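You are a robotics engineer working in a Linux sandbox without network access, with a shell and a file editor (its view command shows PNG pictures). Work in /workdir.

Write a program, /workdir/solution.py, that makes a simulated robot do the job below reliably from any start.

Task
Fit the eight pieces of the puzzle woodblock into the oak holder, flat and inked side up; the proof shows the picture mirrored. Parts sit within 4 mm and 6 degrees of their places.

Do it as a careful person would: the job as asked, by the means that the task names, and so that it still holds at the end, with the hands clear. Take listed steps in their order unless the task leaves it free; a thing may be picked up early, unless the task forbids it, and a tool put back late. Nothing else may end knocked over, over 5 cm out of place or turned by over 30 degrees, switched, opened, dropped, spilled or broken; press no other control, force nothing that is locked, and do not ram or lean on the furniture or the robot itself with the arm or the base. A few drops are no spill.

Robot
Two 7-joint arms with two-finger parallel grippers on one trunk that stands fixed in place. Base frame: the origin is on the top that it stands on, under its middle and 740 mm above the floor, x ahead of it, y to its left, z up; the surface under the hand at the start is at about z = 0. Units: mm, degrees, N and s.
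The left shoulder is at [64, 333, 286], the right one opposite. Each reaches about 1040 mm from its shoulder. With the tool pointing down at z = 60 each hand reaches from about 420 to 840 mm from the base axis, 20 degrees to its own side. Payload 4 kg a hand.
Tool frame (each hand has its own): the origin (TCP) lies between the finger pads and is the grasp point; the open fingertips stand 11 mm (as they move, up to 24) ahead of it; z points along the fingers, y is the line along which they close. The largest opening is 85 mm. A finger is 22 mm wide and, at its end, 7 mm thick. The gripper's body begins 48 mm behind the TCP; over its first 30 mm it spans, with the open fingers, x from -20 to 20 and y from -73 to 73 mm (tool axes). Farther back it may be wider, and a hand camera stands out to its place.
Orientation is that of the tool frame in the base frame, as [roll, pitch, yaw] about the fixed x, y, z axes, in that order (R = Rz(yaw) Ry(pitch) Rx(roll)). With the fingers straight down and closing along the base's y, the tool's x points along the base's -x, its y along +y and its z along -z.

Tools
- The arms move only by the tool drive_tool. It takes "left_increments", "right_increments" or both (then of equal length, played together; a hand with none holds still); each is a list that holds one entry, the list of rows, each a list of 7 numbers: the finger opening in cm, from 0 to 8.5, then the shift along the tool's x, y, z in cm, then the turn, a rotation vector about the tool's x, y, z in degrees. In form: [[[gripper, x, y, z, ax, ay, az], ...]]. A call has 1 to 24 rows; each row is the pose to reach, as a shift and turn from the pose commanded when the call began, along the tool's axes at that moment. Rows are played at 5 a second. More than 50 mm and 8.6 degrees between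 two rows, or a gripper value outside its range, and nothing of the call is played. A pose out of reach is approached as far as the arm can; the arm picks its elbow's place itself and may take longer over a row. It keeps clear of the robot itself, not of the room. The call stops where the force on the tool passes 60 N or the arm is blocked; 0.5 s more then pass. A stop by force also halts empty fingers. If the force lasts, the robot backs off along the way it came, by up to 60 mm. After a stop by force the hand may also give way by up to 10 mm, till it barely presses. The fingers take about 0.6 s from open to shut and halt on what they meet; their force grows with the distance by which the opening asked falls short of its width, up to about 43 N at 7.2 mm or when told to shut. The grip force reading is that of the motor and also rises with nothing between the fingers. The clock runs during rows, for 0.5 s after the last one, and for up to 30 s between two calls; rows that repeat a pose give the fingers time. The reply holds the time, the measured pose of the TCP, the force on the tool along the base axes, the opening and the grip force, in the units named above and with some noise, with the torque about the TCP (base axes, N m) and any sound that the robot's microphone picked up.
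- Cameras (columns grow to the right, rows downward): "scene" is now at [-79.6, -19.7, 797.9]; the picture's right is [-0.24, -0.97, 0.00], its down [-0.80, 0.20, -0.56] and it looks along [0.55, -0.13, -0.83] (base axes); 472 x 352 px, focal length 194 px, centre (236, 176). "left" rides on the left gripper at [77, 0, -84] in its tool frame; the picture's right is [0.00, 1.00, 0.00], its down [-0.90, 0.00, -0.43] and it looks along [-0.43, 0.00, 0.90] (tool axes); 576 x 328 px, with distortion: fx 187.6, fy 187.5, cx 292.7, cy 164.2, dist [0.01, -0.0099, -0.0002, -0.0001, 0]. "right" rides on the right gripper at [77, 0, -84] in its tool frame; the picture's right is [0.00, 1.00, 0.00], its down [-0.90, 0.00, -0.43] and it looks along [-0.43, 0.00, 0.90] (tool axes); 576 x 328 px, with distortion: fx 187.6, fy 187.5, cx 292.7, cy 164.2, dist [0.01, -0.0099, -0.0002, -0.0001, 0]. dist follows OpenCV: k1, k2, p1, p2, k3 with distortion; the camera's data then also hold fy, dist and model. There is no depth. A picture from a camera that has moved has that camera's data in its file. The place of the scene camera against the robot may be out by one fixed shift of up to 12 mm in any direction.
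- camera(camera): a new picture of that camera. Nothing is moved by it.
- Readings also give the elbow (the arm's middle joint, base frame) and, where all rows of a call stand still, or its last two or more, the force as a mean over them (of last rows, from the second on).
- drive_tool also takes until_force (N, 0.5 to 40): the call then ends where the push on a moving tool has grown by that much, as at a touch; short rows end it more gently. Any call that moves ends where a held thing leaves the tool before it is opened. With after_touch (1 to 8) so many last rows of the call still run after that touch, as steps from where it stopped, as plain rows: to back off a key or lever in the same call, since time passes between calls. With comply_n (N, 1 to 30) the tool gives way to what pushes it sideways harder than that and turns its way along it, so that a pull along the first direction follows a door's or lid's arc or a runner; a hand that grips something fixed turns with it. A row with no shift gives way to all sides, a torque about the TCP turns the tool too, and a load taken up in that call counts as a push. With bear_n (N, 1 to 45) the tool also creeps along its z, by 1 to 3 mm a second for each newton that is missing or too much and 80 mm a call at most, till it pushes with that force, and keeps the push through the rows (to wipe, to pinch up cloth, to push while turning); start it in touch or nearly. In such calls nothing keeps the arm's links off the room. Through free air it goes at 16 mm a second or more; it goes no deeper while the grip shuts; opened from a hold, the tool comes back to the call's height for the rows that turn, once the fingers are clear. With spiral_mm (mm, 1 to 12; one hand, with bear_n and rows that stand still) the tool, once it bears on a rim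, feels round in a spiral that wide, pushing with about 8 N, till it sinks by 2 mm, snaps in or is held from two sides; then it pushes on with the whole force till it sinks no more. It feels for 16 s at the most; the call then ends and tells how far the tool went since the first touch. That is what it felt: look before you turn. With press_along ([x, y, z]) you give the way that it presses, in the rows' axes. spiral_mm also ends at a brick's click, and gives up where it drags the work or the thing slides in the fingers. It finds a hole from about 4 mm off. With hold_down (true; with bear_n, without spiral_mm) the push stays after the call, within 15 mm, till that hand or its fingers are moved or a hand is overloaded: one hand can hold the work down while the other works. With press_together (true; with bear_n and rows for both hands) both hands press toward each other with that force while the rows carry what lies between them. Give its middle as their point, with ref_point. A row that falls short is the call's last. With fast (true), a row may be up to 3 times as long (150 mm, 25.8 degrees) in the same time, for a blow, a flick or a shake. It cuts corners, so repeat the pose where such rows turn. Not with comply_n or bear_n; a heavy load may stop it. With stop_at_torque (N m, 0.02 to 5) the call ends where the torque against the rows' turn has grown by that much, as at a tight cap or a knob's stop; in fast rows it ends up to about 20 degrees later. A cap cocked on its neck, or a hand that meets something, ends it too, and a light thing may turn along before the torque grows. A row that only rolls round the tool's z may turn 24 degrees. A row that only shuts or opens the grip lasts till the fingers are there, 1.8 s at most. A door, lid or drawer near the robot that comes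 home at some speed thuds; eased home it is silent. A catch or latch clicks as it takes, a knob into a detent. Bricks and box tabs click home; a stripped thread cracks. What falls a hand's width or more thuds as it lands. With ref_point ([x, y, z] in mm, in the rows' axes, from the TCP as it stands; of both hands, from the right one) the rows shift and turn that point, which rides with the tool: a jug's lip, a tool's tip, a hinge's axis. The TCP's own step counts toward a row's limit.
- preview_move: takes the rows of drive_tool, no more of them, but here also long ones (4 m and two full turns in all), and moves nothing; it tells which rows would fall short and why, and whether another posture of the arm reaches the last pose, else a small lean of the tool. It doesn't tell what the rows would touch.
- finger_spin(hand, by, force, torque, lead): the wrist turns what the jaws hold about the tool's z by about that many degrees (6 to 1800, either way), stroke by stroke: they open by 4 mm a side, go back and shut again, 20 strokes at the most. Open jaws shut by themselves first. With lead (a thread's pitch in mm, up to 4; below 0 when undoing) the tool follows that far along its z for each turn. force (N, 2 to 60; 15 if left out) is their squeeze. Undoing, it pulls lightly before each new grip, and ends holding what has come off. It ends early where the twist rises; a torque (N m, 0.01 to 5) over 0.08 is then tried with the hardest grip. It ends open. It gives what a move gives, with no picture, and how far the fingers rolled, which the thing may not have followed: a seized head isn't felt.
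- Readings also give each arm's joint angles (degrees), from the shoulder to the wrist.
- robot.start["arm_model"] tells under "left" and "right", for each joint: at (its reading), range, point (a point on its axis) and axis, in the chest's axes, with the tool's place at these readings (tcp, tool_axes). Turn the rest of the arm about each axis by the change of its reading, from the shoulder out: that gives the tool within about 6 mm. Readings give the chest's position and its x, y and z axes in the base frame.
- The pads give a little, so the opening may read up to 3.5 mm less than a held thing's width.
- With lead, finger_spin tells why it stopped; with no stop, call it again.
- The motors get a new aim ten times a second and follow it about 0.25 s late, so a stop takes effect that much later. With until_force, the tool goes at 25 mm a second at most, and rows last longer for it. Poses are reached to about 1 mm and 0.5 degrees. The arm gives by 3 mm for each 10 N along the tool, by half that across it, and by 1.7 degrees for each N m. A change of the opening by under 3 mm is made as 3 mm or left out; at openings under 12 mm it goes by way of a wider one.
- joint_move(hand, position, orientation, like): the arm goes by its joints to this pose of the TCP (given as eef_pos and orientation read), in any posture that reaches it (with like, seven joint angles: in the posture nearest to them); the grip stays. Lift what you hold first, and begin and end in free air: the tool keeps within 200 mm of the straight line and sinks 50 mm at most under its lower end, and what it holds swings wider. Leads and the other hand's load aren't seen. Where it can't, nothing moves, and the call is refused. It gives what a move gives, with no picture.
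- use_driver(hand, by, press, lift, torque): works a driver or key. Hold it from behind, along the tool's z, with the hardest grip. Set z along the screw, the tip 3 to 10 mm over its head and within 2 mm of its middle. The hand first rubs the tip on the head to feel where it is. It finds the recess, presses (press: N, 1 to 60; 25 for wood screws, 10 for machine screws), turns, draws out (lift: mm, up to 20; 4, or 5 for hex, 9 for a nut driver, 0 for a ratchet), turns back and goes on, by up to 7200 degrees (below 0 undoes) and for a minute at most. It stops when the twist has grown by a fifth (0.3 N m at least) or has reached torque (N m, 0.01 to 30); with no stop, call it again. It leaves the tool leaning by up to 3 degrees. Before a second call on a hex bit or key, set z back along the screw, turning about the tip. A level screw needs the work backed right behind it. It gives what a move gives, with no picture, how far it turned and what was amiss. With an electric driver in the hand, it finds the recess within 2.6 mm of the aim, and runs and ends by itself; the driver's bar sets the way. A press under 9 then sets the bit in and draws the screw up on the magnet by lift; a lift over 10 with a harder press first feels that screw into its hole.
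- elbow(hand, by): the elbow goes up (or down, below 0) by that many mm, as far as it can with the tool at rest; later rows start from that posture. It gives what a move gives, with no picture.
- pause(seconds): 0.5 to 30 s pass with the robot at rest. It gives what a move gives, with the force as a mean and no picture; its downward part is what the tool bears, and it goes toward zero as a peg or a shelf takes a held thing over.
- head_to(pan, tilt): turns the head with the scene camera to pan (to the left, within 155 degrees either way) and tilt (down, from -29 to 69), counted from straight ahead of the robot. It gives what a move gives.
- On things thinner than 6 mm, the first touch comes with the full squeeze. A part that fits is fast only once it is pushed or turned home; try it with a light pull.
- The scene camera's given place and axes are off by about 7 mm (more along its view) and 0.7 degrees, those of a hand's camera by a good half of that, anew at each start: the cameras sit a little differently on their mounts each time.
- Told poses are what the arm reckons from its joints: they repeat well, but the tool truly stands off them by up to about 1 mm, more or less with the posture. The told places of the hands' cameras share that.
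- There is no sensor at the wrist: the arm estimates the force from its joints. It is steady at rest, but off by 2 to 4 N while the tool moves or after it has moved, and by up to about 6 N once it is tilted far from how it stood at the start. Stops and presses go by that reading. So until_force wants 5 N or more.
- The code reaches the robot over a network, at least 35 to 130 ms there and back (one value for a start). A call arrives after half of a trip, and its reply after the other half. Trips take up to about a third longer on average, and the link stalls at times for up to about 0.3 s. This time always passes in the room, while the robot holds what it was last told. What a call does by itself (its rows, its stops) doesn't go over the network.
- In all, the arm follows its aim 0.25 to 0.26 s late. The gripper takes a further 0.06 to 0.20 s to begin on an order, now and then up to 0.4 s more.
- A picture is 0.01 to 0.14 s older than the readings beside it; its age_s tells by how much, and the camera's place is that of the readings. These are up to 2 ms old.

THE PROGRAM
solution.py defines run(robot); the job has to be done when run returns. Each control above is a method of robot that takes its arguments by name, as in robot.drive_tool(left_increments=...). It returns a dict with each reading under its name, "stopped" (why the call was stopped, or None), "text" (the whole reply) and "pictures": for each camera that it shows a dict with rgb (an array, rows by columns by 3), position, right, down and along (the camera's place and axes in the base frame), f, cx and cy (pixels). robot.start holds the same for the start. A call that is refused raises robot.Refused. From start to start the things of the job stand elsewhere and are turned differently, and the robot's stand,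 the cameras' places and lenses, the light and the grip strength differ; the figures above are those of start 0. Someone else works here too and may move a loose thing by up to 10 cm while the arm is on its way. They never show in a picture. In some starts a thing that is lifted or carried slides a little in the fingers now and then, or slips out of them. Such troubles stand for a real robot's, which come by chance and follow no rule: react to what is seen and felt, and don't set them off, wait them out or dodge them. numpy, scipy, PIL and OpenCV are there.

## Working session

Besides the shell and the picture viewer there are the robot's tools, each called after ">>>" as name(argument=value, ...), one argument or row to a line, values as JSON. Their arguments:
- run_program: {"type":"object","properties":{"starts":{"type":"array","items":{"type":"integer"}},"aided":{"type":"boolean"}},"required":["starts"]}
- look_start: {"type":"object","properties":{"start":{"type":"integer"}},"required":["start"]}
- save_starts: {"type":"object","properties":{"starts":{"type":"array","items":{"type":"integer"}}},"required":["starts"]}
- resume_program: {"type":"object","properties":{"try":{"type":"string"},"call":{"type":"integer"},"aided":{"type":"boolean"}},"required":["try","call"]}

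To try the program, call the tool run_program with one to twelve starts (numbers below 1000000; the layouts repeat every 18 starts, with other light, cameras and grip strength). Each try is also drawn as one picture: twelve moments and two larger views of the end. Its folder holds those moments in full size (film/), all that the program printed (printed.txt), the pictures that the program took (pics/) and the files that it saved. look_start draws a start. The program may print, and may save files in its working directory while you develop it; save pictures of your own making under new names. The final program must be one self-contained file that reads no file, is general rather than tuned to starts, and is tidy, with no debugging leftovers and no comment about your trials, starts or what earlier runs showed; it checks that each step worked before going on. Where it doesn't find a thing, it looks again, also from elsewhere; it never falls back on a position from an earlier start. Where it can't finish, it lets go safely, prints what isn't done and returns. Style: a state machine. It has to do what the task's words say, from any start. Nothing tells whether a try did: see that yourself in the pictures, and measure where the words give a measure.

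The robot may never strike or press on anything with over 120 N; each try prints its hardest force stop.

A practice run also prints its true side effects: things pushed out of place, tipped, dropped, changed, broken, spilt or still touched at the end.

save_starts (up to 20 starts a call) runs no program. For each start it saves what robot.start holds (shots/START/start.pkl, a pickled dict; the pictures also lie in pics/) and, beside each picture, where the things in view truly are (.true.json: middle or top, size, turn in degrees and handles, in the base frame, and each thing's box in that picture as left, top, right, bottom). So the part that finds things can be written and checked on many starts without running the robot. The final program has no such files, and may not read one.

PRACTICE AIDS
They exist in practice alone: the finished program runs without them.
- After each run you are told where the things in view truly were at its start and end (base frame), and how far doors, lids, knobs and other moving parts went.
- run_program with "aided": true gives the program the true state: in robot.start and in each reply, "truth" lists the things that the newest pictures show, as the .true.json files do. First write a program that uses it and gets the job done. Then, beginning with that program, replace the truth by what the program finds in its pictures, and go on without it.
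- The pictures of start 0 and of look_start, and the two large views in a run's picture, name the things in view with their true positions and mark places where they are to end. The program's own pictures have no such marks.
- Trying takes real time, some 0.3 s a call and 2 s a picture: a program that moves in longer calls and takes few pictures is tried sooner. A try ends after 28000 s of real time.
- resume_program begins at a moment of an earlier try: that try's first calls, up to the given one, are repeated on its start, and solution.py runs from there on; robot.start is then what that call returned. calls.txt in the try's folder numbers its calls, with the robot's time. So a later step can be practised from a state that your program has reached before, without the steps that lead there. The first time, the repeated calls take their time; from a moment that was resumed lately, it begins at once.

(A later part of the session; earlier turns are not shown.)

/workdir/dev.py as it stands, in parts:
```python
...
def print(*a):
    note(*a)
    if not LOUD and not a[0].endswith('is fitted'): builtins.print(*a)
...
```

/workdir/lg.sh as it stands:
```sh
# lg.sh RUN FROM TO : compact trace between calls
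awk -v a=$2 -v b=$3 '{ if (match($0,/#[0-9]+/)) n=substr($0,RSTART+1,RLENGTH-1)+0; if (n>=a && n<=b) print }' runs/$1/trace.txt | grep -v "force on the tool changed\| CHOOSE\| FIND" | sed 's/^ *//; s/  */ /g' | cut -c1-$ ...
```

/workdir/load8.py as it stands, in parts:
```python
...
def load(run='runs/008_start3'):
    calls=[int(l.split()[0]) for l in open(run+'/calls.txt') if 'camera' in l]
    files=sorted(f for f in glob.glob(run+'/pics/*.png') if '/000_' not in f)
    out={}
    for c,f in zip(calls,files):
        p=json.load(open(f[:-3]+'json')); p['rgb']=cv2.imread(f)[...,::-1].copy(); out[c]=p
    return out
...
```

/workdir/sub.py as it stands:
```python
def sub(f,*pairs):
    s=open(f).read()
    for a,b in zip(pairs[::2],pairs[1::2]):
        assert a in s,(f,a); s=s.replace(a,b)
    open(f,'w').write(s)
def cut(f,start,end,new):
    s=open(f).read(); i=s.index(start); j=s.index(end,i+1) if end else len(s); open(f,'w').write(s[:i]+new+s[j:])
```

>>> run_program(
  starts=[26,27,28,29,30,31,32,33,34,35],
)

```text
start 26: the program ran to its end; ended at 428 s after 355 calls; force stops 0; side effects: none; picture: runs/014_start26/film.png
truly, at the start (base frame, mm): orange woodblock piece middle [142.0, -40.0, 14.0], turned 131.0 degrees; yellow woodblock piece middle [311.0, -162.0, 18.0], turned -43.0 degrees; pink woodblock piece middle [641.0, -407.0, 18.0], turned -37.0 degrees; green woodblock piece middle [229.0, -81.0, 18.0], turned -40.0 degrees; purple woodblock piece middle [752.0, -531.0, 18.0], turned -131.0 degrees; teal woodblock piece middle [332.0, -4.0, 18.0], turned 163.0 degrees; blue woodblock piece middle [505.0, -516.0, 18.0], turned 168.0 degrees; red woodblock piece middle [662.0, -625.0, 18.0], turned -102.0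 degrees; woodblock proof middle [700.0, -205.0, 120.0], turned -45.0 degrees; steel ruler middle [675.0, 191.0, 3.0], turned 134.0 degrees; titanium white pail handle middle [447.0, 315.0, 105.0], turned to 126.0 degrees (shut -126.0, open 126.0); painted card cut-out middle [578.0, 249.0, 6.0], turned 149.0 degrees; paint pail lid middle [404.0, 343.0, 171.0], turned 57.0 degrees; painted card cut-out middle [580.0, 261.0, 5.0], turned 146.0 degrees; woodblock work board middle [460.0, -304.0, 5.0], turned -45.0 degrees; painted card cut-out middle [574.0, 260.0, 4.0], turned 138.0 degrees
truly, at the end (base frame, mm): orange woodblock piece middle [465.0, -305.0, 23.0], turned -44.0 degrees; yellow woodblock piece middle [441.0, -255.0, 23.0], turned -45.0 degrees; pink woodblock piece middle [500.0, -318.0, 23.0], turned -45.0 degrees; green woodblock piece middle [427.0, -277.0, 23.0], turned -45.0 degrees; purple woodblock piece middle [486.0, -344.0, 23.0], turned -45.0 degrees; teal woodblock piece middle [428.0, -335.0, 23.0], turned -45.0 degrees; blue woodblock piece middle [434.0, -375.0, 23.0], turned -45.0 degrees; red woodblock piece middle [382.0, -318.0, 23.0], turned -45.0 degrees; paint jar lid middle [250.0, 530.0, 160.0], turned 69.0 degrees; paint jar middle [250.0, 530.0, 125.0], turned 69.0 degrees; paint jar lid middle [349.0, 592.0, 77.0], turned 60.0 degrees; paint pail lid middle [404.0, 343.0, 171.0], turned 57.0 degrees; paint jar lid middle [251.0, 530.0, 77.0], turned 60.0 degrees; paint jar middle [349.0, 592.0, 42.0], turned 60.0 degrees; paint jar lid middle [146.0, 473.0, 160.0], turned 69.0 degrees; paint jar middle [251.0, 530.0, 42.0], turned 60.0 degrees
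truly, parts that move: titanium white pail handle turns from -126 (shut) to 126 (open) degrees: 126 at the start, 126 to 126 on the way, 126 at the end
INSERT teal: the piece could not be lined up
VERIFY teal: the piece is not seated
All eight pieces lie in the holder.

start 27: the program ran to its end; ended at 425 s after 324 calls; force stops 0; side effects: none; picture: runs/014_start27/film.png
truly, at the start (base frame, mm): orange woodblock piece middle [425.0, 611.0, 15.0], turned -50.0 degrees; yellow woodblock piece middle [366.0, 399.0, 18.0], turned -124.0 degrees; pink woodblock piece middle [375.0, 32.0, 18.0], turned -39.0 degrees; green woodblock piece middle [315.0, 529.0, 18.0], turned -92.0 degrees; purple woodblock piece middle [480.0, -115.0, 18.0], turned 158.0 degrees; teal woodblock piece middle [461.0, 384.0, 18.0], turned 94.0 degrees; blue woodblock piece middle [228.0, -73.0, 18.0], turned -15.0 degrees; red woodblock piece middle [368.0, -98.0, 18.0], turned -164.0 degrees; woodblock proof middle [600.0, 110.0, 120.0], turned -90.0 degrees; oak block holder middle [340.0, 210.0, 16.0], turned -90.0 degrees; woodblock work board middle [360.0, 210.0, 5.0], turned -90.0 degrees
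truly, at the end (base frame, mm): orange woodblock piece middle [363.0, 205.0, 23.0], turned -88.0 degrees; yellow woodblock piece middle [382.0, 258.0, 23.0], turned -90.0 degrees; pink woodblock piece middle [379.0, 171.0, 23.0], turned -90.0 degrees; green woodblock piece middle [357.0, 253.0, 23.0], turned -89.0 degrees; purple woodblock piece middle [350.0, 164.0, 23.0], turned -89.0 degrees; teal woodblock piece middle [316.0, 210.0, 23.0], turned -91.0 degrees; blue woodblock piece middle [292.0, 178.0, 23.0], turned -90.0 degrees; red woodblock piece middle [295.0, 255.0, 23.0], turned -90.0 degrees
truly, parts that move: titanium white pail handle turns from -126 (shut) to 126 (open) degrees: 126 at the start, 126 to 126 on the way, 126 at the end
PICK pink: the right arm did not get there (stopped in row 6 (right hand): the held thing left the tool; the commanded pose is now the measured one)
INSERT pink: the holder is not seen under the piece
All eight pieces lie in the holder.

start 28: the program ran to its end; ended at 450 s after 320 calls; force stops 0; side effects: none; picture: runs/014_start28/film.png
truly, at the start (base frame, mm): orange woodblock piece middle [416.0, 102.0, 18.0], turned 169.0 degrees; yellow woodblock piece middle [250.0, 252.0, 18.0], turned -146.0 degrees; pink woodblock piece middle [394.0, -142.0, 18.0], turned 81.0 degrees; green woodblock piece middle [226.0, 389.0, 18.0], turned -37.0 degrees; purple woodblock piece middle [278.0, -316.0, 18.0], turned -35.0 degrees; teal woodblock piece middle [352.0, 448.0, 18.0], turned 92.0 degrees; blue woodblock piece middle [181.0, -180.0, 18.0], turned 157.0 degrees; red woodblock piece middle [463.0, -280.0, 15.0], turned -16.0 degrees; woodblock proof middle [550.0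, -40.0, 120.0], turned -90.0 degrees; woodblock work board middle [310.0, 60.0, 5.0], turned -90.0 degrees; oak block holder middle [290.0, 60.0, 16.0], turned -90.0 degrees; ink rag middle [855.0, -386.0, 1.0], its own corners [[967.0, -479.0, 1.0], [952.0, -285.0, 1.0], [755.0, -299.0, 1.0], [771.0, -493.0, 1.0]], 100% lying open
truly, at the end (base frame, mm): orange woodblock piece middle [313.0, 56.0, 23.0], turned -88.0 degrees; yellow woodblock piece middle [332.0, 109.0, 23.0], turned -90.0 degrees; pink woodblock piece middle [329.0, 21.0, 23.0], turned -90.0 degrees; green woodblock piece middle [307.0, 104.0, 23.0], turned -89.0 degrees; purple woodblock piece middle [300.0, 13.0, 23.0], turned -90.0 degrees; teal woodblock piece middle [265.0, 60.0, 23.0], turned -90.0 degrees; blue woodblock piece middle [242.0, 28.0, 23.0], turned -90.0 degrees; red woodblock piece middle [245.0, 105.0, 23.0], turned -90.0 degrees; paint pail lid middle [728.0, 557.0, 171.0], turned 12.0 degrees; paint jar lid middle [638.0, 831.0, 160.0], turned 24.0 degrees; titanium white pail handle middle [738.0, 507.0, 105.0], turned to 126.0 degrees (shut -126.0, open 126.0); paint jar middle [638.0, 831.0, 125.0], turned 24.0 degrees; paint pail middle [728.0, 557.0, 88.0], turned 12.0 degrees
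truly, parts that move: titanium white pail handle turns from -126 (shut) to 126 (open) degrees: 126 at the start, 126 to 126 on the way, 126 at the end
CARRY green: the right arm did not get there (stopped in row 4 (right hand): the held thing left the tool; the commanded pose is now the measured one)
PICK purple: the left arm did not get there (it fell short)
All eight pieces lie in the holder.

start 29: the program ran to its end; ended at 366 s after 286 calls; force stops 0; side effects: none; picture: runs/014_start29/film.png
truly, at the start (base frame, mm): orange woodblock piece middle [251.0, -13.0, 18.0], turned -169.0 degrees; yellow woodblock piece middle [289.0, -214.0, 18.0], turned 134.0 degrees; pink woodblock piece middle [641.0, -407.0, 18.0], turned -37.0 degrees; green woodblock piece middle [149.0, -91.0, 18.0], turned 161.0 degrees; purple woodblock piece middle [798.0, -498.0, 18.0], turned 43.0 degrees; teal woodblock piece middle [404.0, -99.0, 18.0], turned 49.0 degrees; blue woodblock piece middle [585.0, -628.0, 17.0], turned 15.0 degrees; red woodblock piece middle [502.0, -504.0, 18.0], turned -8.0 degrees; woodblock proof middle [700.0, -205.0, 120.0], turned -45.0 degrees; oak block holder middle [445.0, -318.0, 16.0], turned -45.0 degrees; woodblock work board middle [460.0, -304.0, 5.0], turned -45.0 degrees
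truly, at the end (base frame, mm): orange woodblock piece middle [464.0, -305.0, 23.0], turned -45.0 degrees; yellow woodblock piece middle [441.0, -255.0, 23.0], turned -45.0 degrees; pink woodblock piece middle [500.0, -318.0, 23.0], turned -45.0 degrees; green woodblock piece middle [426.0, -277.0, 23.0], turned -45.0 degrees; purple woodblock piece middle [486.0, -344.0, 23.0], turned -45.0 degrees; teal woodblock piece middle [428.0, -336.0, 23.0], turned -45.0 degrees; blue woodblock piece middle [434.0, -375.0, 23.0], turned -45.0 degrees; red woodblock piece middle [382.0, -318.0, 23.0], turned -45.0 degrees; paint jar lid middle [250.0, 530.0, 160.0], turned 69.0 degrees; paint jar middle [250.0, 530.0, 125.0], turned 69.0 degrees; paint jar lid middle [349.0, 592.0, 77.0], turned 60.0 degrees; paint pail lid middle [404.0, 343.0, 171.0], turned 57.0 degrees; paint jar lid middle [251.0, 530.0, 77.0], turned 60.0 degrees; paint jar middle [349.0, 592.0, 42.0], turned 60.0 degrees; paint jar lid middle [146.0, 473.0, 160.0], turned 69.0 degrees; paint jar middle [251.0, 530.0, 42.0], turned 60.0 degrees
truly, parts that move: titanium white pail handle turns from -126 (shut) to 126 (open) degrees: 126 at the start, 126 to 126 on the way, 126 at the end
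CARRY purple: the right arm did not get there (stopped in row 7 (right hand): the held thing left the tool; the commanded pose is now the measured one)
All eight pieces lie in the holder.

start 30: the program ran to its end; ended at 855 s after 533 calls; force stops 0; side effects: none; picture: runs/014_start30/film.png
truly, at the start (base frame, mm): orange woodblock piece middle [352.0, 571.0, 18.0], turned -97.0 degrees; yellow woodblock piece middle [250.0, 422.0, 18.0], turned 155.0 degrees; pink woodblock piece middle [338.0, -5.0, 18.0], turned -127.0 degrees; green woodblock piece middle [180.0, 557.0, 18.0], turned 49.0 degrees; purple woodblock piece middle [242.0, -84.0, 18.0], turned 73.0 degrees; teal woodblock piece middle [371.0, 410.0, 18.0], turned 80.0 degrees; blue woodblock piece middle [156.0, 46.0, 18.0], turned -14.0 degrees; red woodblock piece middle [161.0, -94.0, 18.0], turned -68.0 degrees; woodblock proof middle [500.0, 110.0, 120.0], turned -90.0 degrees; paint pail lid middle [678.0, 707.0, 171.0], turned 12.0 degrees; oak block holder middle [240.0, 210.0, 16.0], turned -90.0 degrees; woodblock work board middle [260.0, 210.0, 5.0], turned -90.0 degrees; titanium white pail handle middle [688.0, 657.0, 105.0], turned to 126.0 degrees (shut -126.0, open 126.0); paint pail middle [678.0, 707.0, 88.0], turned 12.0 degrees
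truly, at the end (base frame, mm): orange woodblock piece middle [263.0, 206.0, 23.0], turned -89.0 degrees; yellow woodblock piece middle [282.0, 258.0, 23.0], turned -90.0 degrees; pink woodblock piece middle [279.0, 171.0, 23.0], turned -90.0 degrees; green woodblock piece middle [257.0, 253.0, 23.0], turned -89.0 degrees; purple woodblock piece middle [250.0, 164.0, 23.0], turned -89.0 degrees; teal woodblock piece middle [216.0, 210.0, 23.0], turned -89.0 degrees; blue woodblock piece middle [192.0, 178.0, 23.0], turned -90.0 degrees; red woodblock piece middle [195.0, 255.0, 23.0], turned -90.0 degrees; paint pail lid middle [678.0, 707.0, 171.0], turned 12.0 degrees; titanium white pail handle middle [688.0, 657.0, 105.0], turned to 126.0 degrees (shut -126.0, open 126.0); paint pail middle [678.0, 707.0, 88.0], turned 12.0 degrees
truly, parts that move: titanium white pail handle turns from -126 (shut) to 126 (open) degrees: 126 at the start, 126 to 126 on the way, 126 at the end
PRESS red: the piece can't be reached
PRESS red: the piece can't be reached
PRESS red: the piece can't be reached
PRESS red: the piece can't be reached
PRESS red: the piece can't be reached
PRESS red: the piece can't be reached
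PRESS red: the piece can't be reached
PRESS red: the piece can't be reached
Not fitted: red

start 31: the program ran to its end; ended at 410 s after 299 calls; force stops 0; side effects: none; picture: runs/014_start31/film.png
truly, at the start (base frame, mm): orange woodblock piece middle [296.0, 518.0, 14.0], turned 116.0 degrees; yellow woodblock piece middle [241.0, 333.0, 18.0], turned -118.0 degrees; pink woodblock piece middle [181.0, -107.0, 18.0], turned 0.0 degrees; green woodblock piece middle [171.0, 503.0, 18.0], turned 158.0 degrees; purple woodblock piece middle [234.0, -262.0, 18.0], turned 163.0 degrees; teal woodblock piece middle [359.0, 359.0, 18.0], turned -90.0 degrees; blue woodblock piece middle [136.0, -45.0, 18.0], turned -7.0 degrees; red woodblock piece middle [382.0, -238.0, 18.0], turned 178.0 degrees; woodblock proof middle [500.0, 10.0, 120.0], turned -90.0 degrees; oak block holder middle [240.0, 110.0, 16.0], turned -90.0 degrees; woodblock work board middle [260.0, 110.0, 5.0], turned -90.0 degrees; paint pail lid middle [678.0, 607.0, 171.0], turned 12.0 degrees; titanium white pail handle middle [688.0, 557.0, 105.0], turned to 126.0 degrees (shut -126.0, open 126.0)
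truly, at the end (base frame, mm): orange woodblock piece middle [263.0, 106.0, 23.0], turned -90.0 degrees; yellow woodblock piece middle [282.0, 158.0, 23.0], turned -90.0 degrees; pink woodblock piece middle [279.0, 71.0, 23.0], turned -90.0 degrees; green woodblock piece middle [257.0, 154.0, 23.0], turned -89.0 degrees; purple woodblock piece middle [250.0, 63.0, 23.0], turned -89.0 degrees; teal woodblock piece middle [216.0, 110.0, 23.0], turned -90.0 degrees; blue woodblock piece middle [192.0, 78.0, 23.0], turned -90.0 degrees; red woodblock piece middle [195.0, 155.0, 23.0], turned -90.0 degrees; paint pail lid middle [678.0, 607.0, 171.0], turned 12.0 degrees; titanium white pail handle middle [688.0, 557.0, 105.0], turned to 126.0 degrees (shut -126.0, open 126.0); paint pail middle [678.0, 607.0, 88.0], turned 12.0 degrees; paint jar lid middle [588.0, 881.0, 160.0], turned 24.0 degrees; paint jar middle [588.0, 881.0, 125.0], turned 24.0 degrees
truly, parts that move: titanium white pail handle turns from -126 (shut) to 126 (open) degrees: 126 at the start, 126 to 126 on the way, 126 at the end
All eight pieces lie in the holder.

start 32: the program ran to its end; ended at 623 s after 447 calls; force stops 0; side effects: none; picture: runs/014_start32/film.png
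truly, at the start (base frame, mm): orange woodblock piece middle [219.0, 513.0, 15.0], turned 118.0 degrees; yellow woodblock piece middle [316.0, 299.0, 18.0], turned -124.0 degrees; pink woodblock piece middle [388.0, -91.0, 18.0], turned -86.0 degrees; green woodblock piece middle [233.0, 410.0, 18.0], turned -112.0 degrees; purple woodblock piece middle [356.0, -265.0, 18.0], turned -87.0 degrees; teal woodblock piece middle [349.0, 486.0, 18.0], turned -84.0 degrees; blue woodblock piece middle [185.0, -178.0, 18.0], turned 104.0 degrees; red woodblock piece middle [461.0, -262.0, 15.0], turned 71.0 degrees; woodblock proof middle [550.0, 10.0, 120.0], turned -90.0 degrees; oak block holder middle [290.0, 110.0, 16.0], turned -90.0 degrees; woodblock work board middle [310.0, 110.0, 5.0], turned -90.0 degrees
truly, at the end (base frame, mm): orange woodblock piece middle [313.0, 106.0, 23.0], turned -90.0 degrees; yellow woodblock piece middle [332.0, 158.0, 23.0], turned -90.0 degrees; pink woodblock piece middle [329.0, 71.0, 23.0], turned -90.0 degrees; green woodblock piece middle [306.0, 153.0, 23.0], turned -89.0 degrees; purple woodblock piece middle [300.0, 64.0, 23.0], turned -89.0 degrees; teal woodblock piece middle [399.0, 216.0, 25.0], turned -92.0 degrees; blue woodblock piece middle [242.0, 78.0, 23.0], turned -90.0 degrees; red woodblock piece middle [245.0, 155.0, 23.0], turned -90.0 degrees; paint pail lid middle [728.0, 607.0, 171.0], turned 12.0 degrees; titanium white pail handle middle [739.0, 557.0, 105.0], turned to 126.0 degrees (shut -126.0, open 126.0); paint jar lid middle [638.0, 881.0, 160.0], turned 24.0 degrees; paint pail middle [728.0, 607.0, 88.0], turned 12.0 degrees
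truly, parts that move: titanium white pail handle turns from -126 (shut) to 126 (open) degrees: 126 at the start, 126 to 126 on the way, 126 at the end
FIND orange: the left arm did not get there (it fell short)
CARRY teal: the left arm did not get there (it fell short)
CARRY teal: the left arm did not get there (it fell short)
CARRY teal: the left arm did not get there (it fell short)
CARRY teal: the left arm did not get there (it fell short)
CARRY teal: the left arm did not get there (it fell short)
CARRY teal: the left arm did not get there (it fell short)
SET_ASIDE teal: the left arm did not get there (stopped in row 6 (left hand): the held thing left the tool; the commanded pose is now the measured one)
FIND teal: the piece was not found
Not fitted: teal

start 33: the program ran to its end; ended at 554 s after 395 calls; force stops 0; side effects: none; picture: runs/014_start33/film.png
truly, at the start (base frame, mm): orange woodblock piece middle [335.0, 670.0, 9.0], turned 9.0 degrees; yellow woodblock piece middle [317.0, 375.0, 18.0], turned 159.0 degrees; pink woodblock piece middle [415.0, 9.0, 18.0], turned -82.0 degrees; green woodblock piece middle [290.0, 537.0, 18.0], turned 159.0 degrees; purple woodblock piece middle [425.0, -194.0, 16.0], turned 107.0 degrees; teal woodblock piece middle [459.0, 459.0, 18.0], turned -90.0 degrees; blue woodblock piece middle [243.0, -56.0, 18.0], turned 53.0 degrees; red woodblock piece middle [428.0, -89.0, 18.0], turned 6.0 degrees; woodblock proof middle [600.0, 110.0, 120.0], turned -90.0 degrees; oak block holder middle [340.0, 210.0, 16.0], turned -90.0 degrees; woodblock work board middle [360.0, 210.0, 5.0], turned -90.0 degrees; paint pail lid middle [778.0, 707.0, 171.0], turned 12.0 degrees; titanium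 white pail handle middle [788.0, 657.0, 105.0], turned to 126.0 degrees (shut -126.0, open 126.0); painted card cut-out middle [835.0, 518.0, 6.0], turned 104.0 degrees
truly, at the end (base frame, mm): orange woodblock piece middle [363.0, 206.0, 23.0], turned -89.0 degrees; yellow woodblock piece middle [382.0, 259.0, 23.0], turned -90.0 degrees; pink woodblock piece middle [379.0, 171.0, 23.0], turned -90.0 degrees; green woodblock piece middle [357.0, 254.0, 23.0], turned -89.0 degrees; purple woodblock piece middle [350.0, 165.0, 23.0], turned -88.0 degrees; teal woodblock piece middle [315.0, 210.0, 23.0], turned -90.0 degrees; blue woodblock piece middle [292.0, 179.0, 23.0], turned -90.0 degrees; red woodblock piece middle [295.0, 255.0, 23.0], turned -90.0 degrees
truly, parts that move: titanium white pail handle turns from -126 (shut) to 126 (open) degrees: 126 at the start, 126 to 126 on the way, 126 at the end
INSERT teal: the pocket is too tight
INSERT teal: the pocket is too tight
All eight pieces lie in the holder.

start 34: the program ran to its end; ended at 487 s after 336 calls; force stops 0; side effects: none; picture: runs/014_start34/film.png
truly, at the start (base frame, mm): orange woodblock piece middle [283.0, 270.0, 18.0], turned -37.0 degrees; yellow woodblock piece middle [172.0, 304.0, 18.0], turned -157.0 degrees; pink woodblock piece middle [211.0, -97.0, 18.0], turned 18.0 degrees; green woodblock piece middle [208.0, 480.0, 18.0], turned 4.0 degrees; purple woodblock piece middle [275.0, -276.0, 18.0], turned -143.0 degrees; teal woodblock piece middle [323.0, 424.0, 18.0], turned -93.0 degrees; blue woodblock piece middle [113.0, -233.0, 17.0], turned 5.0 degrees; red woodblock piece middle [411.0, -245.0, 14.0], turned -45.0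 degrees; woodblock proof middle [500.0, 10.0, 120.0], turned -90.0 degrees; woodblock work board middle [260.0, 110.0, 5.0], turned -90.0 degrees; oak block holder middle [240.0, 110.0, 16.0], turned -90.0 degrees; ink rag middle [805.0, -336.0, 1.0], its own corners [[917.0, -429.0, 1.0], [902.0, -235.0, 1.0], [705.0, -249.0, 1.0], [721.0, -443.0, 1.0]], 100% lying open
truly, at the end (base frame, mm): orange woodblock piece middle [263.0, 107.0, 23.0], turned -90.0 degrees; yellow woodblock piece middle [282.0, 158.0, 23.0], turned -90.0 degrees; pink woodblock piece middle [279.0, 71.0, 23.0], turned -90.0 degrees; green woodblock piece middle [255.0, 153.0, 23.0], turned -89.0 degrees; purple woodblock piece middle [250.0, 63.0, 23.0], turned -90.0 degrees; teal woodblock piece middle [215.0, 110.0, 23.0], turned -90.0 degrees; blue woodblock piece middle [192.0, 78.0, 23.0], turned -90.0 degrees; red woodblock piece middle [195.0, 155.0, 23.0], turned -90.0 degrees; paint pail lid middle [678.0, 607.0, 171.0], turned 12.0 degrees; titanium white pail handle middle [688.0, 557.0, 105.0], turned to 126.0 degrees (shut -126.0, open 126.0); paint pail middle [678.0, 607.0, 88.0], turned 12.0 degrees; paint jar lid middle [588.0, 881.0, 160.0], turned 24.0 degrees
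truly, parts that move: titanium white pail handle turns from -126 (shut) to 126 (open) degrees: 126 at the start, 126 to 126 on the way, 126 at the end
PICK blue: the left arm did not get there (stopped in row 5 (left hand): the held thing left the tool; the commanded pose is now the measured one)
PICK green: the piece has moved
All eight pieces lie in the holder.

start 35: the program ran to its end; ended at 389 s after 301 calls; force stops 0; side effects: none; picture: runs/014_start35/film.png
truly, at the start (base frame, mm): orange woodblock piece middle [269.0, -23.0, 18.0], turned 71.0 degrees; yellow woodblock piece middle [270.0, -233.0, 18.0], turned -105.0 degrees; pink woodblock piece middle [626.0, -369.0, 18.0], turned -137.0 degrees; green woodblock piece middle [174.0, -86.0, 18.0], turned 110.0 degrees; purple woodblock piece middle [616.0, -606.0, 18.0], turned 90.0 degrees; teal woodblock piece middle [338.0, -73.0, 18.0], turned -135.0 degrees; blue woodblock piece middle [512.0, -512.0, 18.0], turned 155.0 degrees; red woodblock piece middle [737.0, -570.0, 20.0], turned 105.0 degrees; paint pail lid middle [404.0, 343.0, 171.0], turned 57.0 degrees; titanium white pail handle middle [447.0, 315.0, 105.0], turned to 126.0 degrees (shut -126.0, open 126.0); oak block holder middle [445.0, -318.0, 16.0], turned -45.0 degrees; woodblock work board middle [460.0, -304.0, 5.0], turned -45.0 degrees; woodblock proof middle [700.0, -205.0, 120.0], turned -45.0 degrees; paint pail middle [404.0, 343.0, 88.0], turned 57.0 degrees; painted card cut-out middle [578.0, 249.0, 6.0], turned 149.0 degrees
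truly, at the end (base frame, mm): orange woodblock piece middle [465.0, -305.0, 23.0], turned -45.0 degrees; yellow woodblock piece middle [441.0, -255.0, 23.0], turned -45.0 degrees; pink woodblock piece middle [500.0, -319.0, 23.0], turned -45.0 degrees; green woodblock piece middle [427.0, -276.0, 23.0], turned -44.0 degrees; purple woodblock piece middle [486.0, -344.0, 23.0], turned -45.0 degrees; teal woodblock piece middle [428.0, -336.0, 23.0], turned -45.0 degrees; blue woodblock piece middle [434.0, -375.0, 23.0], turned -44.0 degrees; red woodblock piece middle [382.0, -318.0, 23.0], turned -45.0 degrees; paint jar lid middle [250.0, 530.0, 160.0], turned 69.0 degrees; paint jar middle [250.0, 530.0, 125.0], turned 69.0 degrees; paint pail lid middle [404.0, 343.0, 171.0], turned 57.0 degrees; paint jar lid middle [251.0, 530.0, 77.0], turned 60.0 degrees; paint jar middle [349.0, 592.0, 42.0], turned 60.0 degrees; paint jar lid middle [146.0, 473.0, 160.0], turned 69.0 degrees; paint jar middle [251.0, 530.0, 42.0], turned 60.0 degrees; titanium white pail handle middle [447.0, 315.0, 105.0], turned to 126.0 degrees (shut -126.0, open 126.0)
truly, parts that move: titanium white pail handle turns from -126 (shut) to 126 (open) degrees: 126 at the start, 126 to 126 on the way, 126 at the end
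CARRY blue: the right arm did not get there (stopped in row 10 (right hand): the held thing left the tool; the commanded pose is now the measured one)
CARRY purple: the right arm did not get there (stopped in row 17 (right hand): the held thing left the tool; the commanded pose is now the measured one)
All eight pieces lie in the holder.
```

```bash
cd /workdir && cat calls.py; grep -n -B6 -A3 "^FIND orange" runs/014_start32/trace.txt | cut -c1-200; grep -n "PICK teal" runs/014_start32/trace.txt | head -2; sh lg.sh 014_start32 280 450 190 | grep -v "best_fit" | head -90
```

```text
import sys,pickle,numpy as np
_,log,snaps=pickle.load(open(f'runs/{sys.argv[1]}/log.pkl','rb'))
for i in range(int(sys.argv[2]),int(sys.argv[3])+1):
    n,k,r=log[i-1]
    if n=='camera': continue
    h=k.get('hand') or ('left' if 'left_increments' in k else 'right')
    rows=k.get(h+'_increments',[[]])[0]
    print(i,n,h,len(rows),np.round(rows[-1],1) if rows else k)
    print('    ',r if isinstance(r,str) else [r[h+'_'+x] for x in ('eef_pos','orientation','contact_force','opening','joint angles','elbow')],)
    if len(sys.argv)>4 and not isinstance(r,str): print('    ',r['text'][:int(sys.argv[4])])
110-      #166 see_in_holder [-0.23  0.62  0.15] z 32.0..32.0 felt True holder (290.4 110.2 23.0 yaw -90.4 tilt 0.0)
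111-yellow is fitted
112-#166 t=226 CHOOSE yellow left
113-#166 t=226 FIND orange left
114-      #168 observe green(235.2 421.0 27.0 yaw -112.7 tilt 0.0)
115-#168 t=228 FIND orange left
116:FIND orange: the left arm did not get there (it fell short)
117-#170 t=232 RECOVER orange left
118-#170 t=232 CHOOSE orange left
119-#170 t=232 FIND orange left
216:#305 t=422 PICK teal right
227:#324 t=452 PICK teal left
#284 t=397 VERIFY purple right
#285 see_in_holder [-0.26 0.68 0.89] z 32.0..32.0 felt True holder (291.3 110.7 23.0 yaw -90.2 tilt 0.0)
purple is fitted
#285 t=397 PRESS blue right
#288 feel left 5.0 z 56.0
#294 t=409 VERIFY blue right
#295 see_in_holder [1.25 0.02 0.11] z 32.0..32.0 felt True holder (291.6 110.4 23.0 yaw -90.1 tilt 0.0)
blue is fitted
#295 t=409 PRESS blue right
#298 feel left 5.1 z 56.1
#304 t=422 VERIFY blue right
#305 see_in_holder [ 1.09 -0.16 -0.23] z 32.0..32.0 felt True holder (291.5 110.4 23.0 yaw -90.1 tilt 0.0)
blue is fitted
#305 t=422 PICK teal right
#305 best_grasp cost 3.5 left lean 0 roll 0 w 23.7 at [-2. 1.42] fits True twist 69
#308 observe teal(353.8 478.2 27.0 yaw -84.2 tilt 0.0)
#310 feel left 0.0 z 44.8
#314 t=434 CARRY teal left
CARRY teal: the left arm did not get there (it fell short)
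#316 t=439 RECOVER teal left
#318 t=441 SET_ASIDE teal left
#321 feel left 11.0 z 44.4
#324 t=452 PICK teal left
#324 best_grasp cost 1.3 left lean 0 roll 0 w 23.7 at [-2. 1.42] fits True twist 106
#327 observe teal(410.6 233.2 27.0 yaw -89.3 tilt 0.0)
#329 feel left 0.0 z 44.6
#333 t=461 CARRY teal left
CARRY teal: the left arm did not get there (it fell short)
#335 t=464 RECOVER teal left
#337 t=466 SET_ASIDE teal left
#340 feel left 14.1 z 48.3
#341 feel left 14.7 z 48.3
#342 feel left 14.6 z 48.2
#345 t=478 PICK teal left
#345 best_grasp cost 1.3 left lean 0 roll 0 w 23.7 at [-2. 1.42] fits True twist 105
#348 observe teal(411.0 233.7 27.0 yaw -90.0 tilt 0.0)
#350 feel left 0.0 z 44.9
#354 t=487 CARRY teal left
CARRY teal: the left arm did not get there (it fell short)
#356 t=490 RECOVER teal left
#358 t=492 SET_ASIDE teal left
#361 feel left 10.6 z 44.6
#364 t=502 PICK teal left
#364 best_grasp cost 1.4 left lean 0 roll 0 w 23.7 at [-2. 1.42] fits True twist 104
#367 observe teal(410.4 231.9 27.0 yaw -90.3 tilt 0.0)
#369 feel left 0.0 z 44.5
#373 t=511 CARRY teal left
CARRY teal: the left arm did not get there (it fell short)
#375 t=514 RECOVER teal left
#377 t=516 SET_ASIDE teal left
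#380 feel left 11.7 z 44.8
#383 t=526 PICK teal left
#383 best_grasp cost 1.3 left lean 0 roll 0 w 23.7 at [-2. 1.42] fits True twist 104
#386 observe teal(410.5 233.3 27.0 yaw -90.2 tilt 0.0)
#388 feel left 0.0 z 44.4
#392 t=535 CARRY teal left
CARRY teal: the left arm did not get there (it fell short)
#394 t=538 RECOVER teal left
#396 t=539 SET_ASIDE teal left
#399 feel left 10.6 z 44.4
#402 t=550 PICK teal left
#402 best_grasp cost 1.4 left lean 0 roll 0 w 23.7 at [-2. 1.42] fits True twist 104
#405 observe teal(410.9 232.0 27.0 yaw -90.5 tilt 0.0)
#407 feel left 0.0 z 44.5
#411 t=558 CARRY teal left
CARRY teal: the left arm did not get there (it fell short)
#413 t=561 RECOVER teal left
#415 t=563 SET_ASIDE teal left
#416 stop: stopped in row 6 (left hand): the held thing left the tool; the commanded pose is now the 
SET_ASIDE teal: the left arm did not get there (stopped in row 6 (left hand): the held thing left the tool; the commanded pose is now the measured one)
#416 t=565 RECOVER teal left
#421 observe -
#426 observe -
#430 observe -
#432 observe -
#434 observe -
#436 observe -
#438 observe -
#440 observe -
#442 observe -
#444 observe -
#446 observe -
FIND teal: the piece was not found
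#446 t=619 FINISH teal left
Not fitted: teal
```

View /workdir/runs/014_start32/film.png

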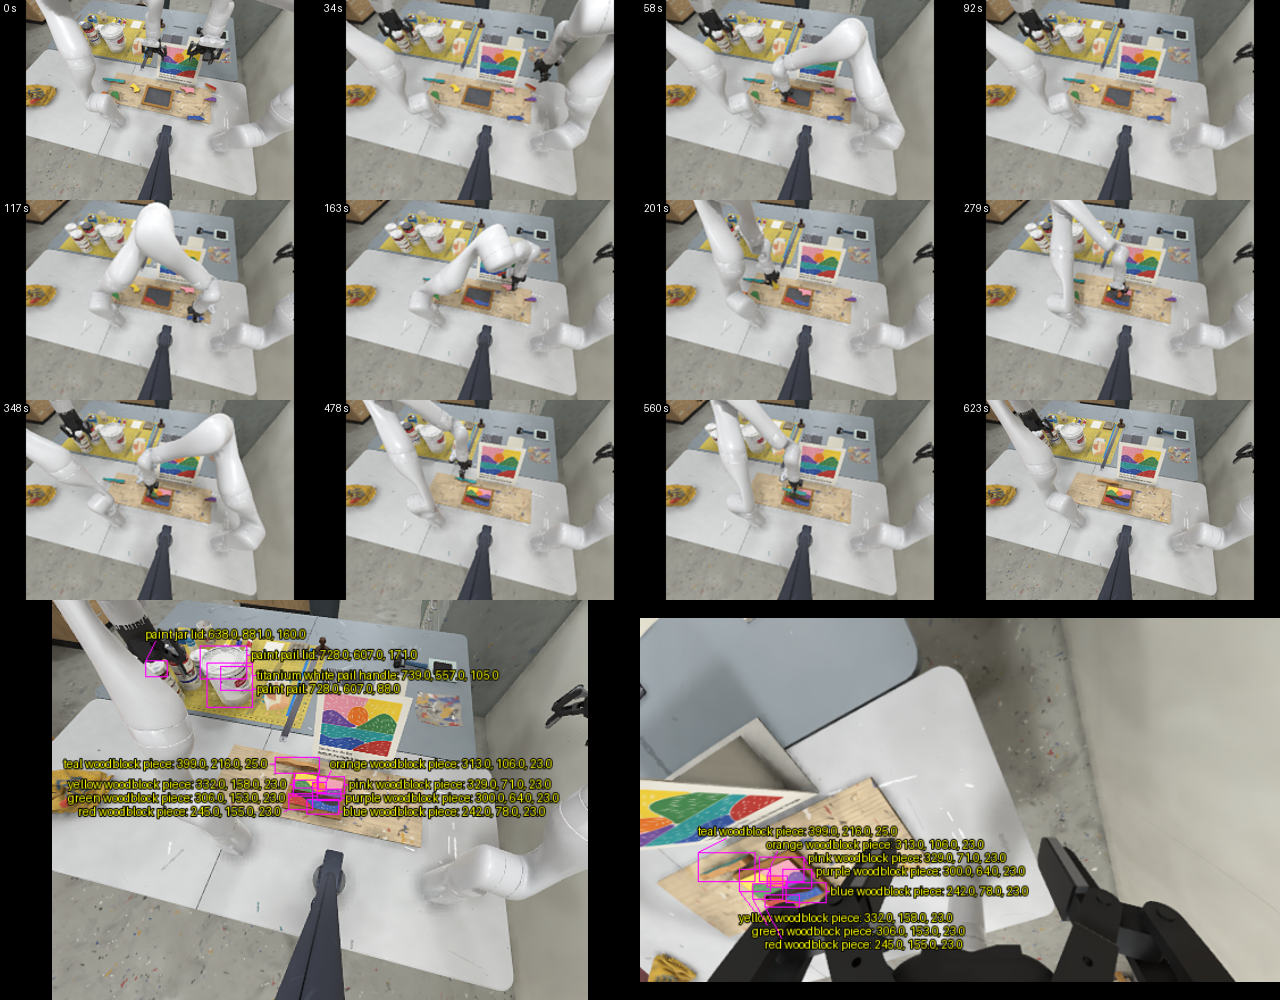

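```bash
cd /workdir && python - <<'E'
from sub import *
sub('calls.py',"print('    ',r['text'][:int(sys.argv[4])])","print('    ',' | '.join(l for l in r['text'].split('\\n') if not l.startswith(('left_','right_','t:','chest','head')))[:int(sys.argv[4])])")
E
python calls.py 014_start32 314 316 600; python calls.py 014_start32 334 335 600; python calls.py 014_start32 169 170 600; python calls.py 014_start32 415 418 300; grep -n -B4 -A3 "^PICK purple" runs/014_start28/trace.txt | cut -c1-200
```

```text
315 drive_tool left 16 [  0.  -36.7 -12.2   0.   -0.3   0.6   5.6]
     [[298.4, 147.6, 79.6], [180.0, -0.1, 90.7], [0.3, 0.5, 0.4], 23.5, [175.2, -32.9, 127.6, 132.7, 47.7, 35.7, -175.1], [284.9, 333.0, 642.0]]
     left hand out of reach, approached as far as the arm can: row 14 (row 14: joint 1, 7 at its end (1 is at the shoulder); short by 28.0 mm and 0.0 degrees) | left joints allow a turn about the tool's z of: [360.0, 0.0]
316 drive_tool left 3 [ 0.  0.  0.  0.  0.  0. -0.]
     [[298.7, 147.9, 79.7], [179.9, -0.1, 90.7], [0.3, 0.6, 0.4], 23.5, [175.2, -32.8, 127.7, 132.7, 47.6, 35.7, -175.0], [283.8, 333.0, 642.0]]
     left joints allow a turn about the tool's z of: [360.0, 0.0]
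334 drive_tool left 8 [  0.  -12.9 -14.3   0.    0.1   0.7   0.2]
     [[308.2, 139.0, 80.4], [-179.6, -0.5, 90.5], [2.6, 2.0, -1.3], 23.5, [175.1, -35.1, 125.9, 130.0, 48.0, 38.9, -175.2], [298.0, 335.0, 632.8]]
     left hand out of reach, approached as far as the arm can: row 6 (row 6: joint 1, 7 at its end (1 is at the shoulder); short by 24.0 mm and 0.0 degrees) | left joints allow a turn about the tool's z of: [360.0, 0.0]
335 drive_tool left 3 [ 0.  0.  0.  0.  0. -0. -0.]
     [[308.4, 139.2, 80.5], [-179.7, -0.5, 90.5], [2.5, 2.0, -1.3], 23.5, [175.1, -35.0, 126.0, 130.0, 47.9, 38.9, -175.2], [297.9, 334.8, 633.9]]
     left joints allow a turn about the tool's z of: [360.0, 0.0]
169 drive_tool left 13 [  8.5  33.6 -25.8 -20.3  -0.    0.   -2.9]
     [[390.0, 561.8, 346.4], [179.6, 0.2, 34.7], [2.2, -0.1, 1.2], 84.8, [11.7, 19.9, 67.4, 86.2, -18.7, 86.4, 21.0], [208.0, 309.0, 679.0]]
     left joints allow a turn about the tool's z of: [170.0, -230.0]
170 drive_tool left 3 [ 8.5  0.   0.   0.  -0.  -0.   0. ]
     [[390.0, 561.8, 346.4], [179.5, 0.2, 34.7], [2.2, -0.1, 1.2], 84.8, [11.7, 19.9, 67.4, 86.2, -18.7, 86.4, 21.0], [207.0, 309.2, 680.0]]
     left joints allow a turn about the tool's z of: [170.0, -230.0]
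415 drive_tool left 2 [ 0.  0.  0.  0. -0. -0. -0.]
     [[305.2, 134.6, 81.3], [-179.8, 0.0, 89.7], [1.5, 1.0, -0.4], 23.5, [175.3, -34.8, 125.4, 130.3, 48.2, 38.4, -175.4], [297.2, 334.1, 634.1]]
     left joints allow a turn about the tool's z of: [360.0, 0.0]
416 drive_tool left 7 [ 0.  10.  10.6  0.2 -0.2  0.4 -0. ]
     [[405.8, 230.9, 78.5], [-179.9, -0.2, 90.2], [0.0, 0.1, -0.7], 0.0, [154.7, -40.4, 124.5, 122.1, 49.9, 44.5, -153.3], [310.0, 431.1, 609.9]]
     left joints allow a turn about the tool's z of: [360.0, -50.0] | stopped in row 6 (left hand): the held thing left the tool; the commanded pose is now the measured one
417 drive_tool left 1 [ 0.  0.  0.  0. -0. -0. -0.]
     [[406.1, 230.8, 78.3], [-179.9, -0.2, 90.2], [-0.3, 0.2, -0.7], 0.0, [154.8, -40.4, 124.6, 122.1, 49.9, 44.5, -153.4], [309.9, 430.0, 610.0]]
     left joints allow a turn about the tool's z of: [360.0, -50.0]
418 drive_tool left 3 [ 0.  0.  0. -3. -0. -0. -0.]
     [[405.6, 230.7, 108.7], [-180.0, -0.3, 90.2], [2.2, 1.7, -1.5], 0.0, [151.6, -37.4, 119.8, 120.5, 44.9, 48.7, -149.5], [288.2, 436.0, 623.9]]
     left joints allow a turn about the tool's z of: [360.0, -50.0]
173-green is fitted
174-#252 t=355 CHOOSE green right
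175-#252 t=355 PICK purple right
176-      #252 best_grasp cost 5.9 left lean 0 roll 0 w 34.1 at [9.   3.24] fits True twist 37
177:PICK purple: the left arm did not get there (it fell short)
178-#256 t=367 RECOVER purple left
179-#256 t=367 CHOOSE purple left
180-#256 t=367 PICK purple left
```

```bash
cd /workdir && cat > joints.py <<'E'
import sys,pickle,numpy as np,glob
def hist(run):
    st,log,snaps=pickle.load(open(f'runs/{run}/log.pkl','rb'))
    for i,(n,k,r) in enumerate(log):
        if n in('camera','head_to') or isinstance(r,str): continue
        h=k.get('hand') or ('left' if 'left_increments' in k else 'right')
        yield i+1,n,h,k,r
if __name__=='__main__':
  for run in sys.argv[1:]:
    last={}
    for i,n,h,k,r in hist(run):
        j=r[h+'_joint angles']; flag=''
        if h in last and np.sign(j[1])!=np.sign(last[h][0][1]): flag='FLIP'
        if 'out of reach' in r['text']: flag+=' SHORT '+r['text'].split('out of reach')[1][35:140].split('\n')[0]
        if flag: print(run,i,n,h,last.get(h),'->',j,r[h+'_eef_pos'],flag)
        last[h]=(j,r[h+'_eef_pos'])
E
python joints.py $(ls runs | grep "^01[234]") | cut -c1-330; python - <<'E'
import pickle
st=pickle.load(open('shots/0/start.pkl','rb')); 
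for k,v in st['arm_model']['left'].items(): print(k,v)
E
```

```text
013_start5 169 drive_tool right ([57.2, 42.1, -14.8, 83.2, 12.0, 56.5, -14.6], [278.8, 156.1, 116.2]) -> [79.1, 54.5, 0.2, 60.3, 0.1, 65.5, -72.3] [179.6, 285.3, 89.4]  SHORT  row 8 (row 8: the arm would meet the other arm; short by 23.0 mm and 6.0 degrees)
013_start5 171 drive_tool right ([79.0, 54.4, 0.1, 60.4, 0.2, 65.4, -72.1], [180.0, 285.2, 89.9]) -> [55.5, 73.1, -79.2, 57.5, 70.2, 90.6, -104.5] [179.9, 284.9, 111.8]  SHORT  row 2 (row 2: the arm would meet the other arm; short by 7.0 mm and 0.0 degrees)
013_start5 173 drive_tool right ([55.5, 73.1, -79.1, 57.4, 70.2, 90.5, -104.5], [179.8, 285.1, 112.1]) -> [55.5, 73.1, -79.1, 57.4, 70.2, 90.5, -104.5] [179.8, 285.1, 112.0]  SHORT  row 1 (row 1: the arm would meet the other arm; short by 35.0 mm and 6.0 degrees)
014_start30 5 drive_tool left ([-22.1, 12.0, 16.5, 85.2, -3.3, 83.4, 3.6], [387.4, 559.1, 350.3]) -> [13.0, -1.9, -20.2, 134.6, -0.8, 47.0, 1.5] [236.8, 209.6, 182.7] FLIP
014_start30 7 drive_tool left ([13.0, -1.9, -20.2, 134.6, -0.8, 47.0, 1.5], [236.8, 209.6, 182.7]) -> [20.9, 8.7, -14.2, 140.7, 4.2, 31.1, -94.5] [242.1, 207.3, 123.1] FLIP
014_start32 180 drive_tool left ([81.8, 43.0, 17.5, 64.3, -12.4, 74.4, 23.1], [225.7, -233.0, 196.6]) -> [37.7, -16.8, 60.0, 136.1, 18.0, 54.0, 4.7] [224.6, 447.5, 196.9] FLIP
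014_start32 193 elbow left ([173.7, -46.0, 112.7, 126.4, 59.3, 50.2, 79.9], [313.2, 105.2, 76.9]) -> [174.8, -44.1, 115.5, 126.4, 57.4, 47.9, 82.0] [313.3, 105.4, 76.9]  SHORT  row 1
014_start32 204 elbow left ([175.6, -40.8, 115.7, 127.8, 54.2, 46.8, 53.4], [298.9, 107.6, 86.1]) -> [175.7, -40.8, 115.7, 127.8, 54.2, 46.7, 53.5] [298.9, 107.7, 86.1]  SHORT  row 1
014_start32 315 drive_tool left ([129.1, -27.6, 153.8, 127.0, 24.1, 29.9, -89.7], [355.5, 479.6, 79.9]) -> [175.2, -32.9, 127.6, 132.7, 47.7, 35.7, -175.1] [298.4, 147.6, 79.6]  SHORT  row 14 (row 14: joint 1, 7 at its end (1 is at the shoulder); short by 28.0 mm and 0.0 degrees)
014_start32 334 drive_tool left ([162.6, -34.2, 139.3, 121.0, 36.9, 38.0, -139.6], [411.9, 235.3, 80.4]) -> [175.1, -35.1, 125.9, 130.0, 48.0, 38.9, -175.2] [308.2, 139.0, 80.4]  SHORT  row 6 (row 6: joint 1, 7 at its end (1 is at the shoulder); short by 24.0 mm and 0.0 degrees)
014_start32 355 drive_tool left ([163.2, -33.7, 140.7, 121.2, 36.2, 37.0, -137.9], [412.5, 235.9, 79.8]) -> [175.4, -34.9, 126.1, 130.0, 48.1, 39.0, -175.2] [308.6, 139.0, 80.6]  SHORT  row 6 (row 6: joint 1, 7 at its end (1 is at the shoulder); short by 24.0 mm and 0.0 degrees)
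014_start32 374 drive_tool left ([163.5, -33.5, 141.2, 121.2, 34.7, 36.7, -136.3], [411.5, 234.0, 80.3]) -> [175.1, -34.8, 125.6, 130.4, 47.8, 38.0, -175.4] [304.5, 134.3, 81.2]  SHORT  row 6 (row 6: joint 1, 7 at its end (1 is at the shoulder); short by 19.0 mm and 0.0 degrees)
014_start32 393 drive_tool left ([162.2, -34.1, 139.4, 121.2, 36.7, 37.4, -138.3], [412.1, 235.6, 80.1]) -> [175.2, -34.8, 126.0, 130.4, 48.2, 38.4, -175.3] [306.9, 139.0, 80.3]  SHORT  row 6 (row 6: joint 1, 7 at its end (1 is at the shoulder); short by 23.0 mm and 0.0 degrees)
014_start32 412 drive_tool left ([163.5, -33.7, 141.0, 121.0, 35.2, 36.9, -136.4], [412.7, 233.5, 80.0]) -> [175.3, -34.9, 125.4, 130.3, 48.3, 38.4, -175.5] [304.7, 134.4, 81.2]  SHORT  row 6 (row 6: joint 1, 7 at its end (1 is at the shoulder); short by 20.0 mm and 0.0 degrees)
014_start32 428 drive_tool left ([103.0, -16.1, 127.7, 86.1, 12.7, 84.0, -10.6], [387.4, 559.0, 350.5]) -> [93.8, 47.0, 44.2, 65.3, -31.1, 78.8, 4.8] [225.2, -232.4, 196.9] FLIP
014_start32 431 drive_tool left ([84.1, 43.2, 21.9, 64.7, -15.2, 74.7, -5.2], [225.3, -232.2, 197.3]) -> [41.7, -19.2, 62.0, 136.1, 20.6, 54.8, -28.8] [225.1, 448.1, 197.0] FLIP
014_start32 433 drive_tool left ([41.7, -19.2, 62.0, 136.1, 20.6, 54.8, -28.8], [225.1, 448.1, 197.0]) -> [77.4, 4.3, 25.9, 125.4, -2.3, 50.8, -26.8] [224.9, 107.2, 196.6] FLIP
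at [55.64, 24.94, 10.21, 79.92, -4.43, 75.52, 134.69]
range [[-175.0, 175.0], [-126.0, 126.0], [-175.0, 175.0], [2.0, 145.0], [-175.0, 175.0], [-117.0, 117.0], [-175.0, 175.0]]
point [[60.0, 330.0, -128.3], [64.4, 333.0, 0.0], [119.8, 263.4, 190.8], [165.2, 185.8, 381.1], [302.7, 38.1, 328.6], [374.7, -34.9, 302.1], [374.6, -35.1, 134.6]]
axis [[0.0, 0.0, -1.0], [0.8255, 0.5643, 0.0], [0.2379, -0.348, 0.9068], [0.7218, 0.6881, 0.0747], [0.6816, -0.6878, -0.2498], [0.7103, 0.7039, -0.0001], [0.0001, -0.0002, -1.0]]
slides [False, False, False, False, False, False, False]
tcp [374.7, -35.1, -7.4]
tool_axes [[-1.0, -0.0008, -0.0001], [-0.0008, 1.0, -0.0002], [0.0001, -0.0002, -1.0]]
```

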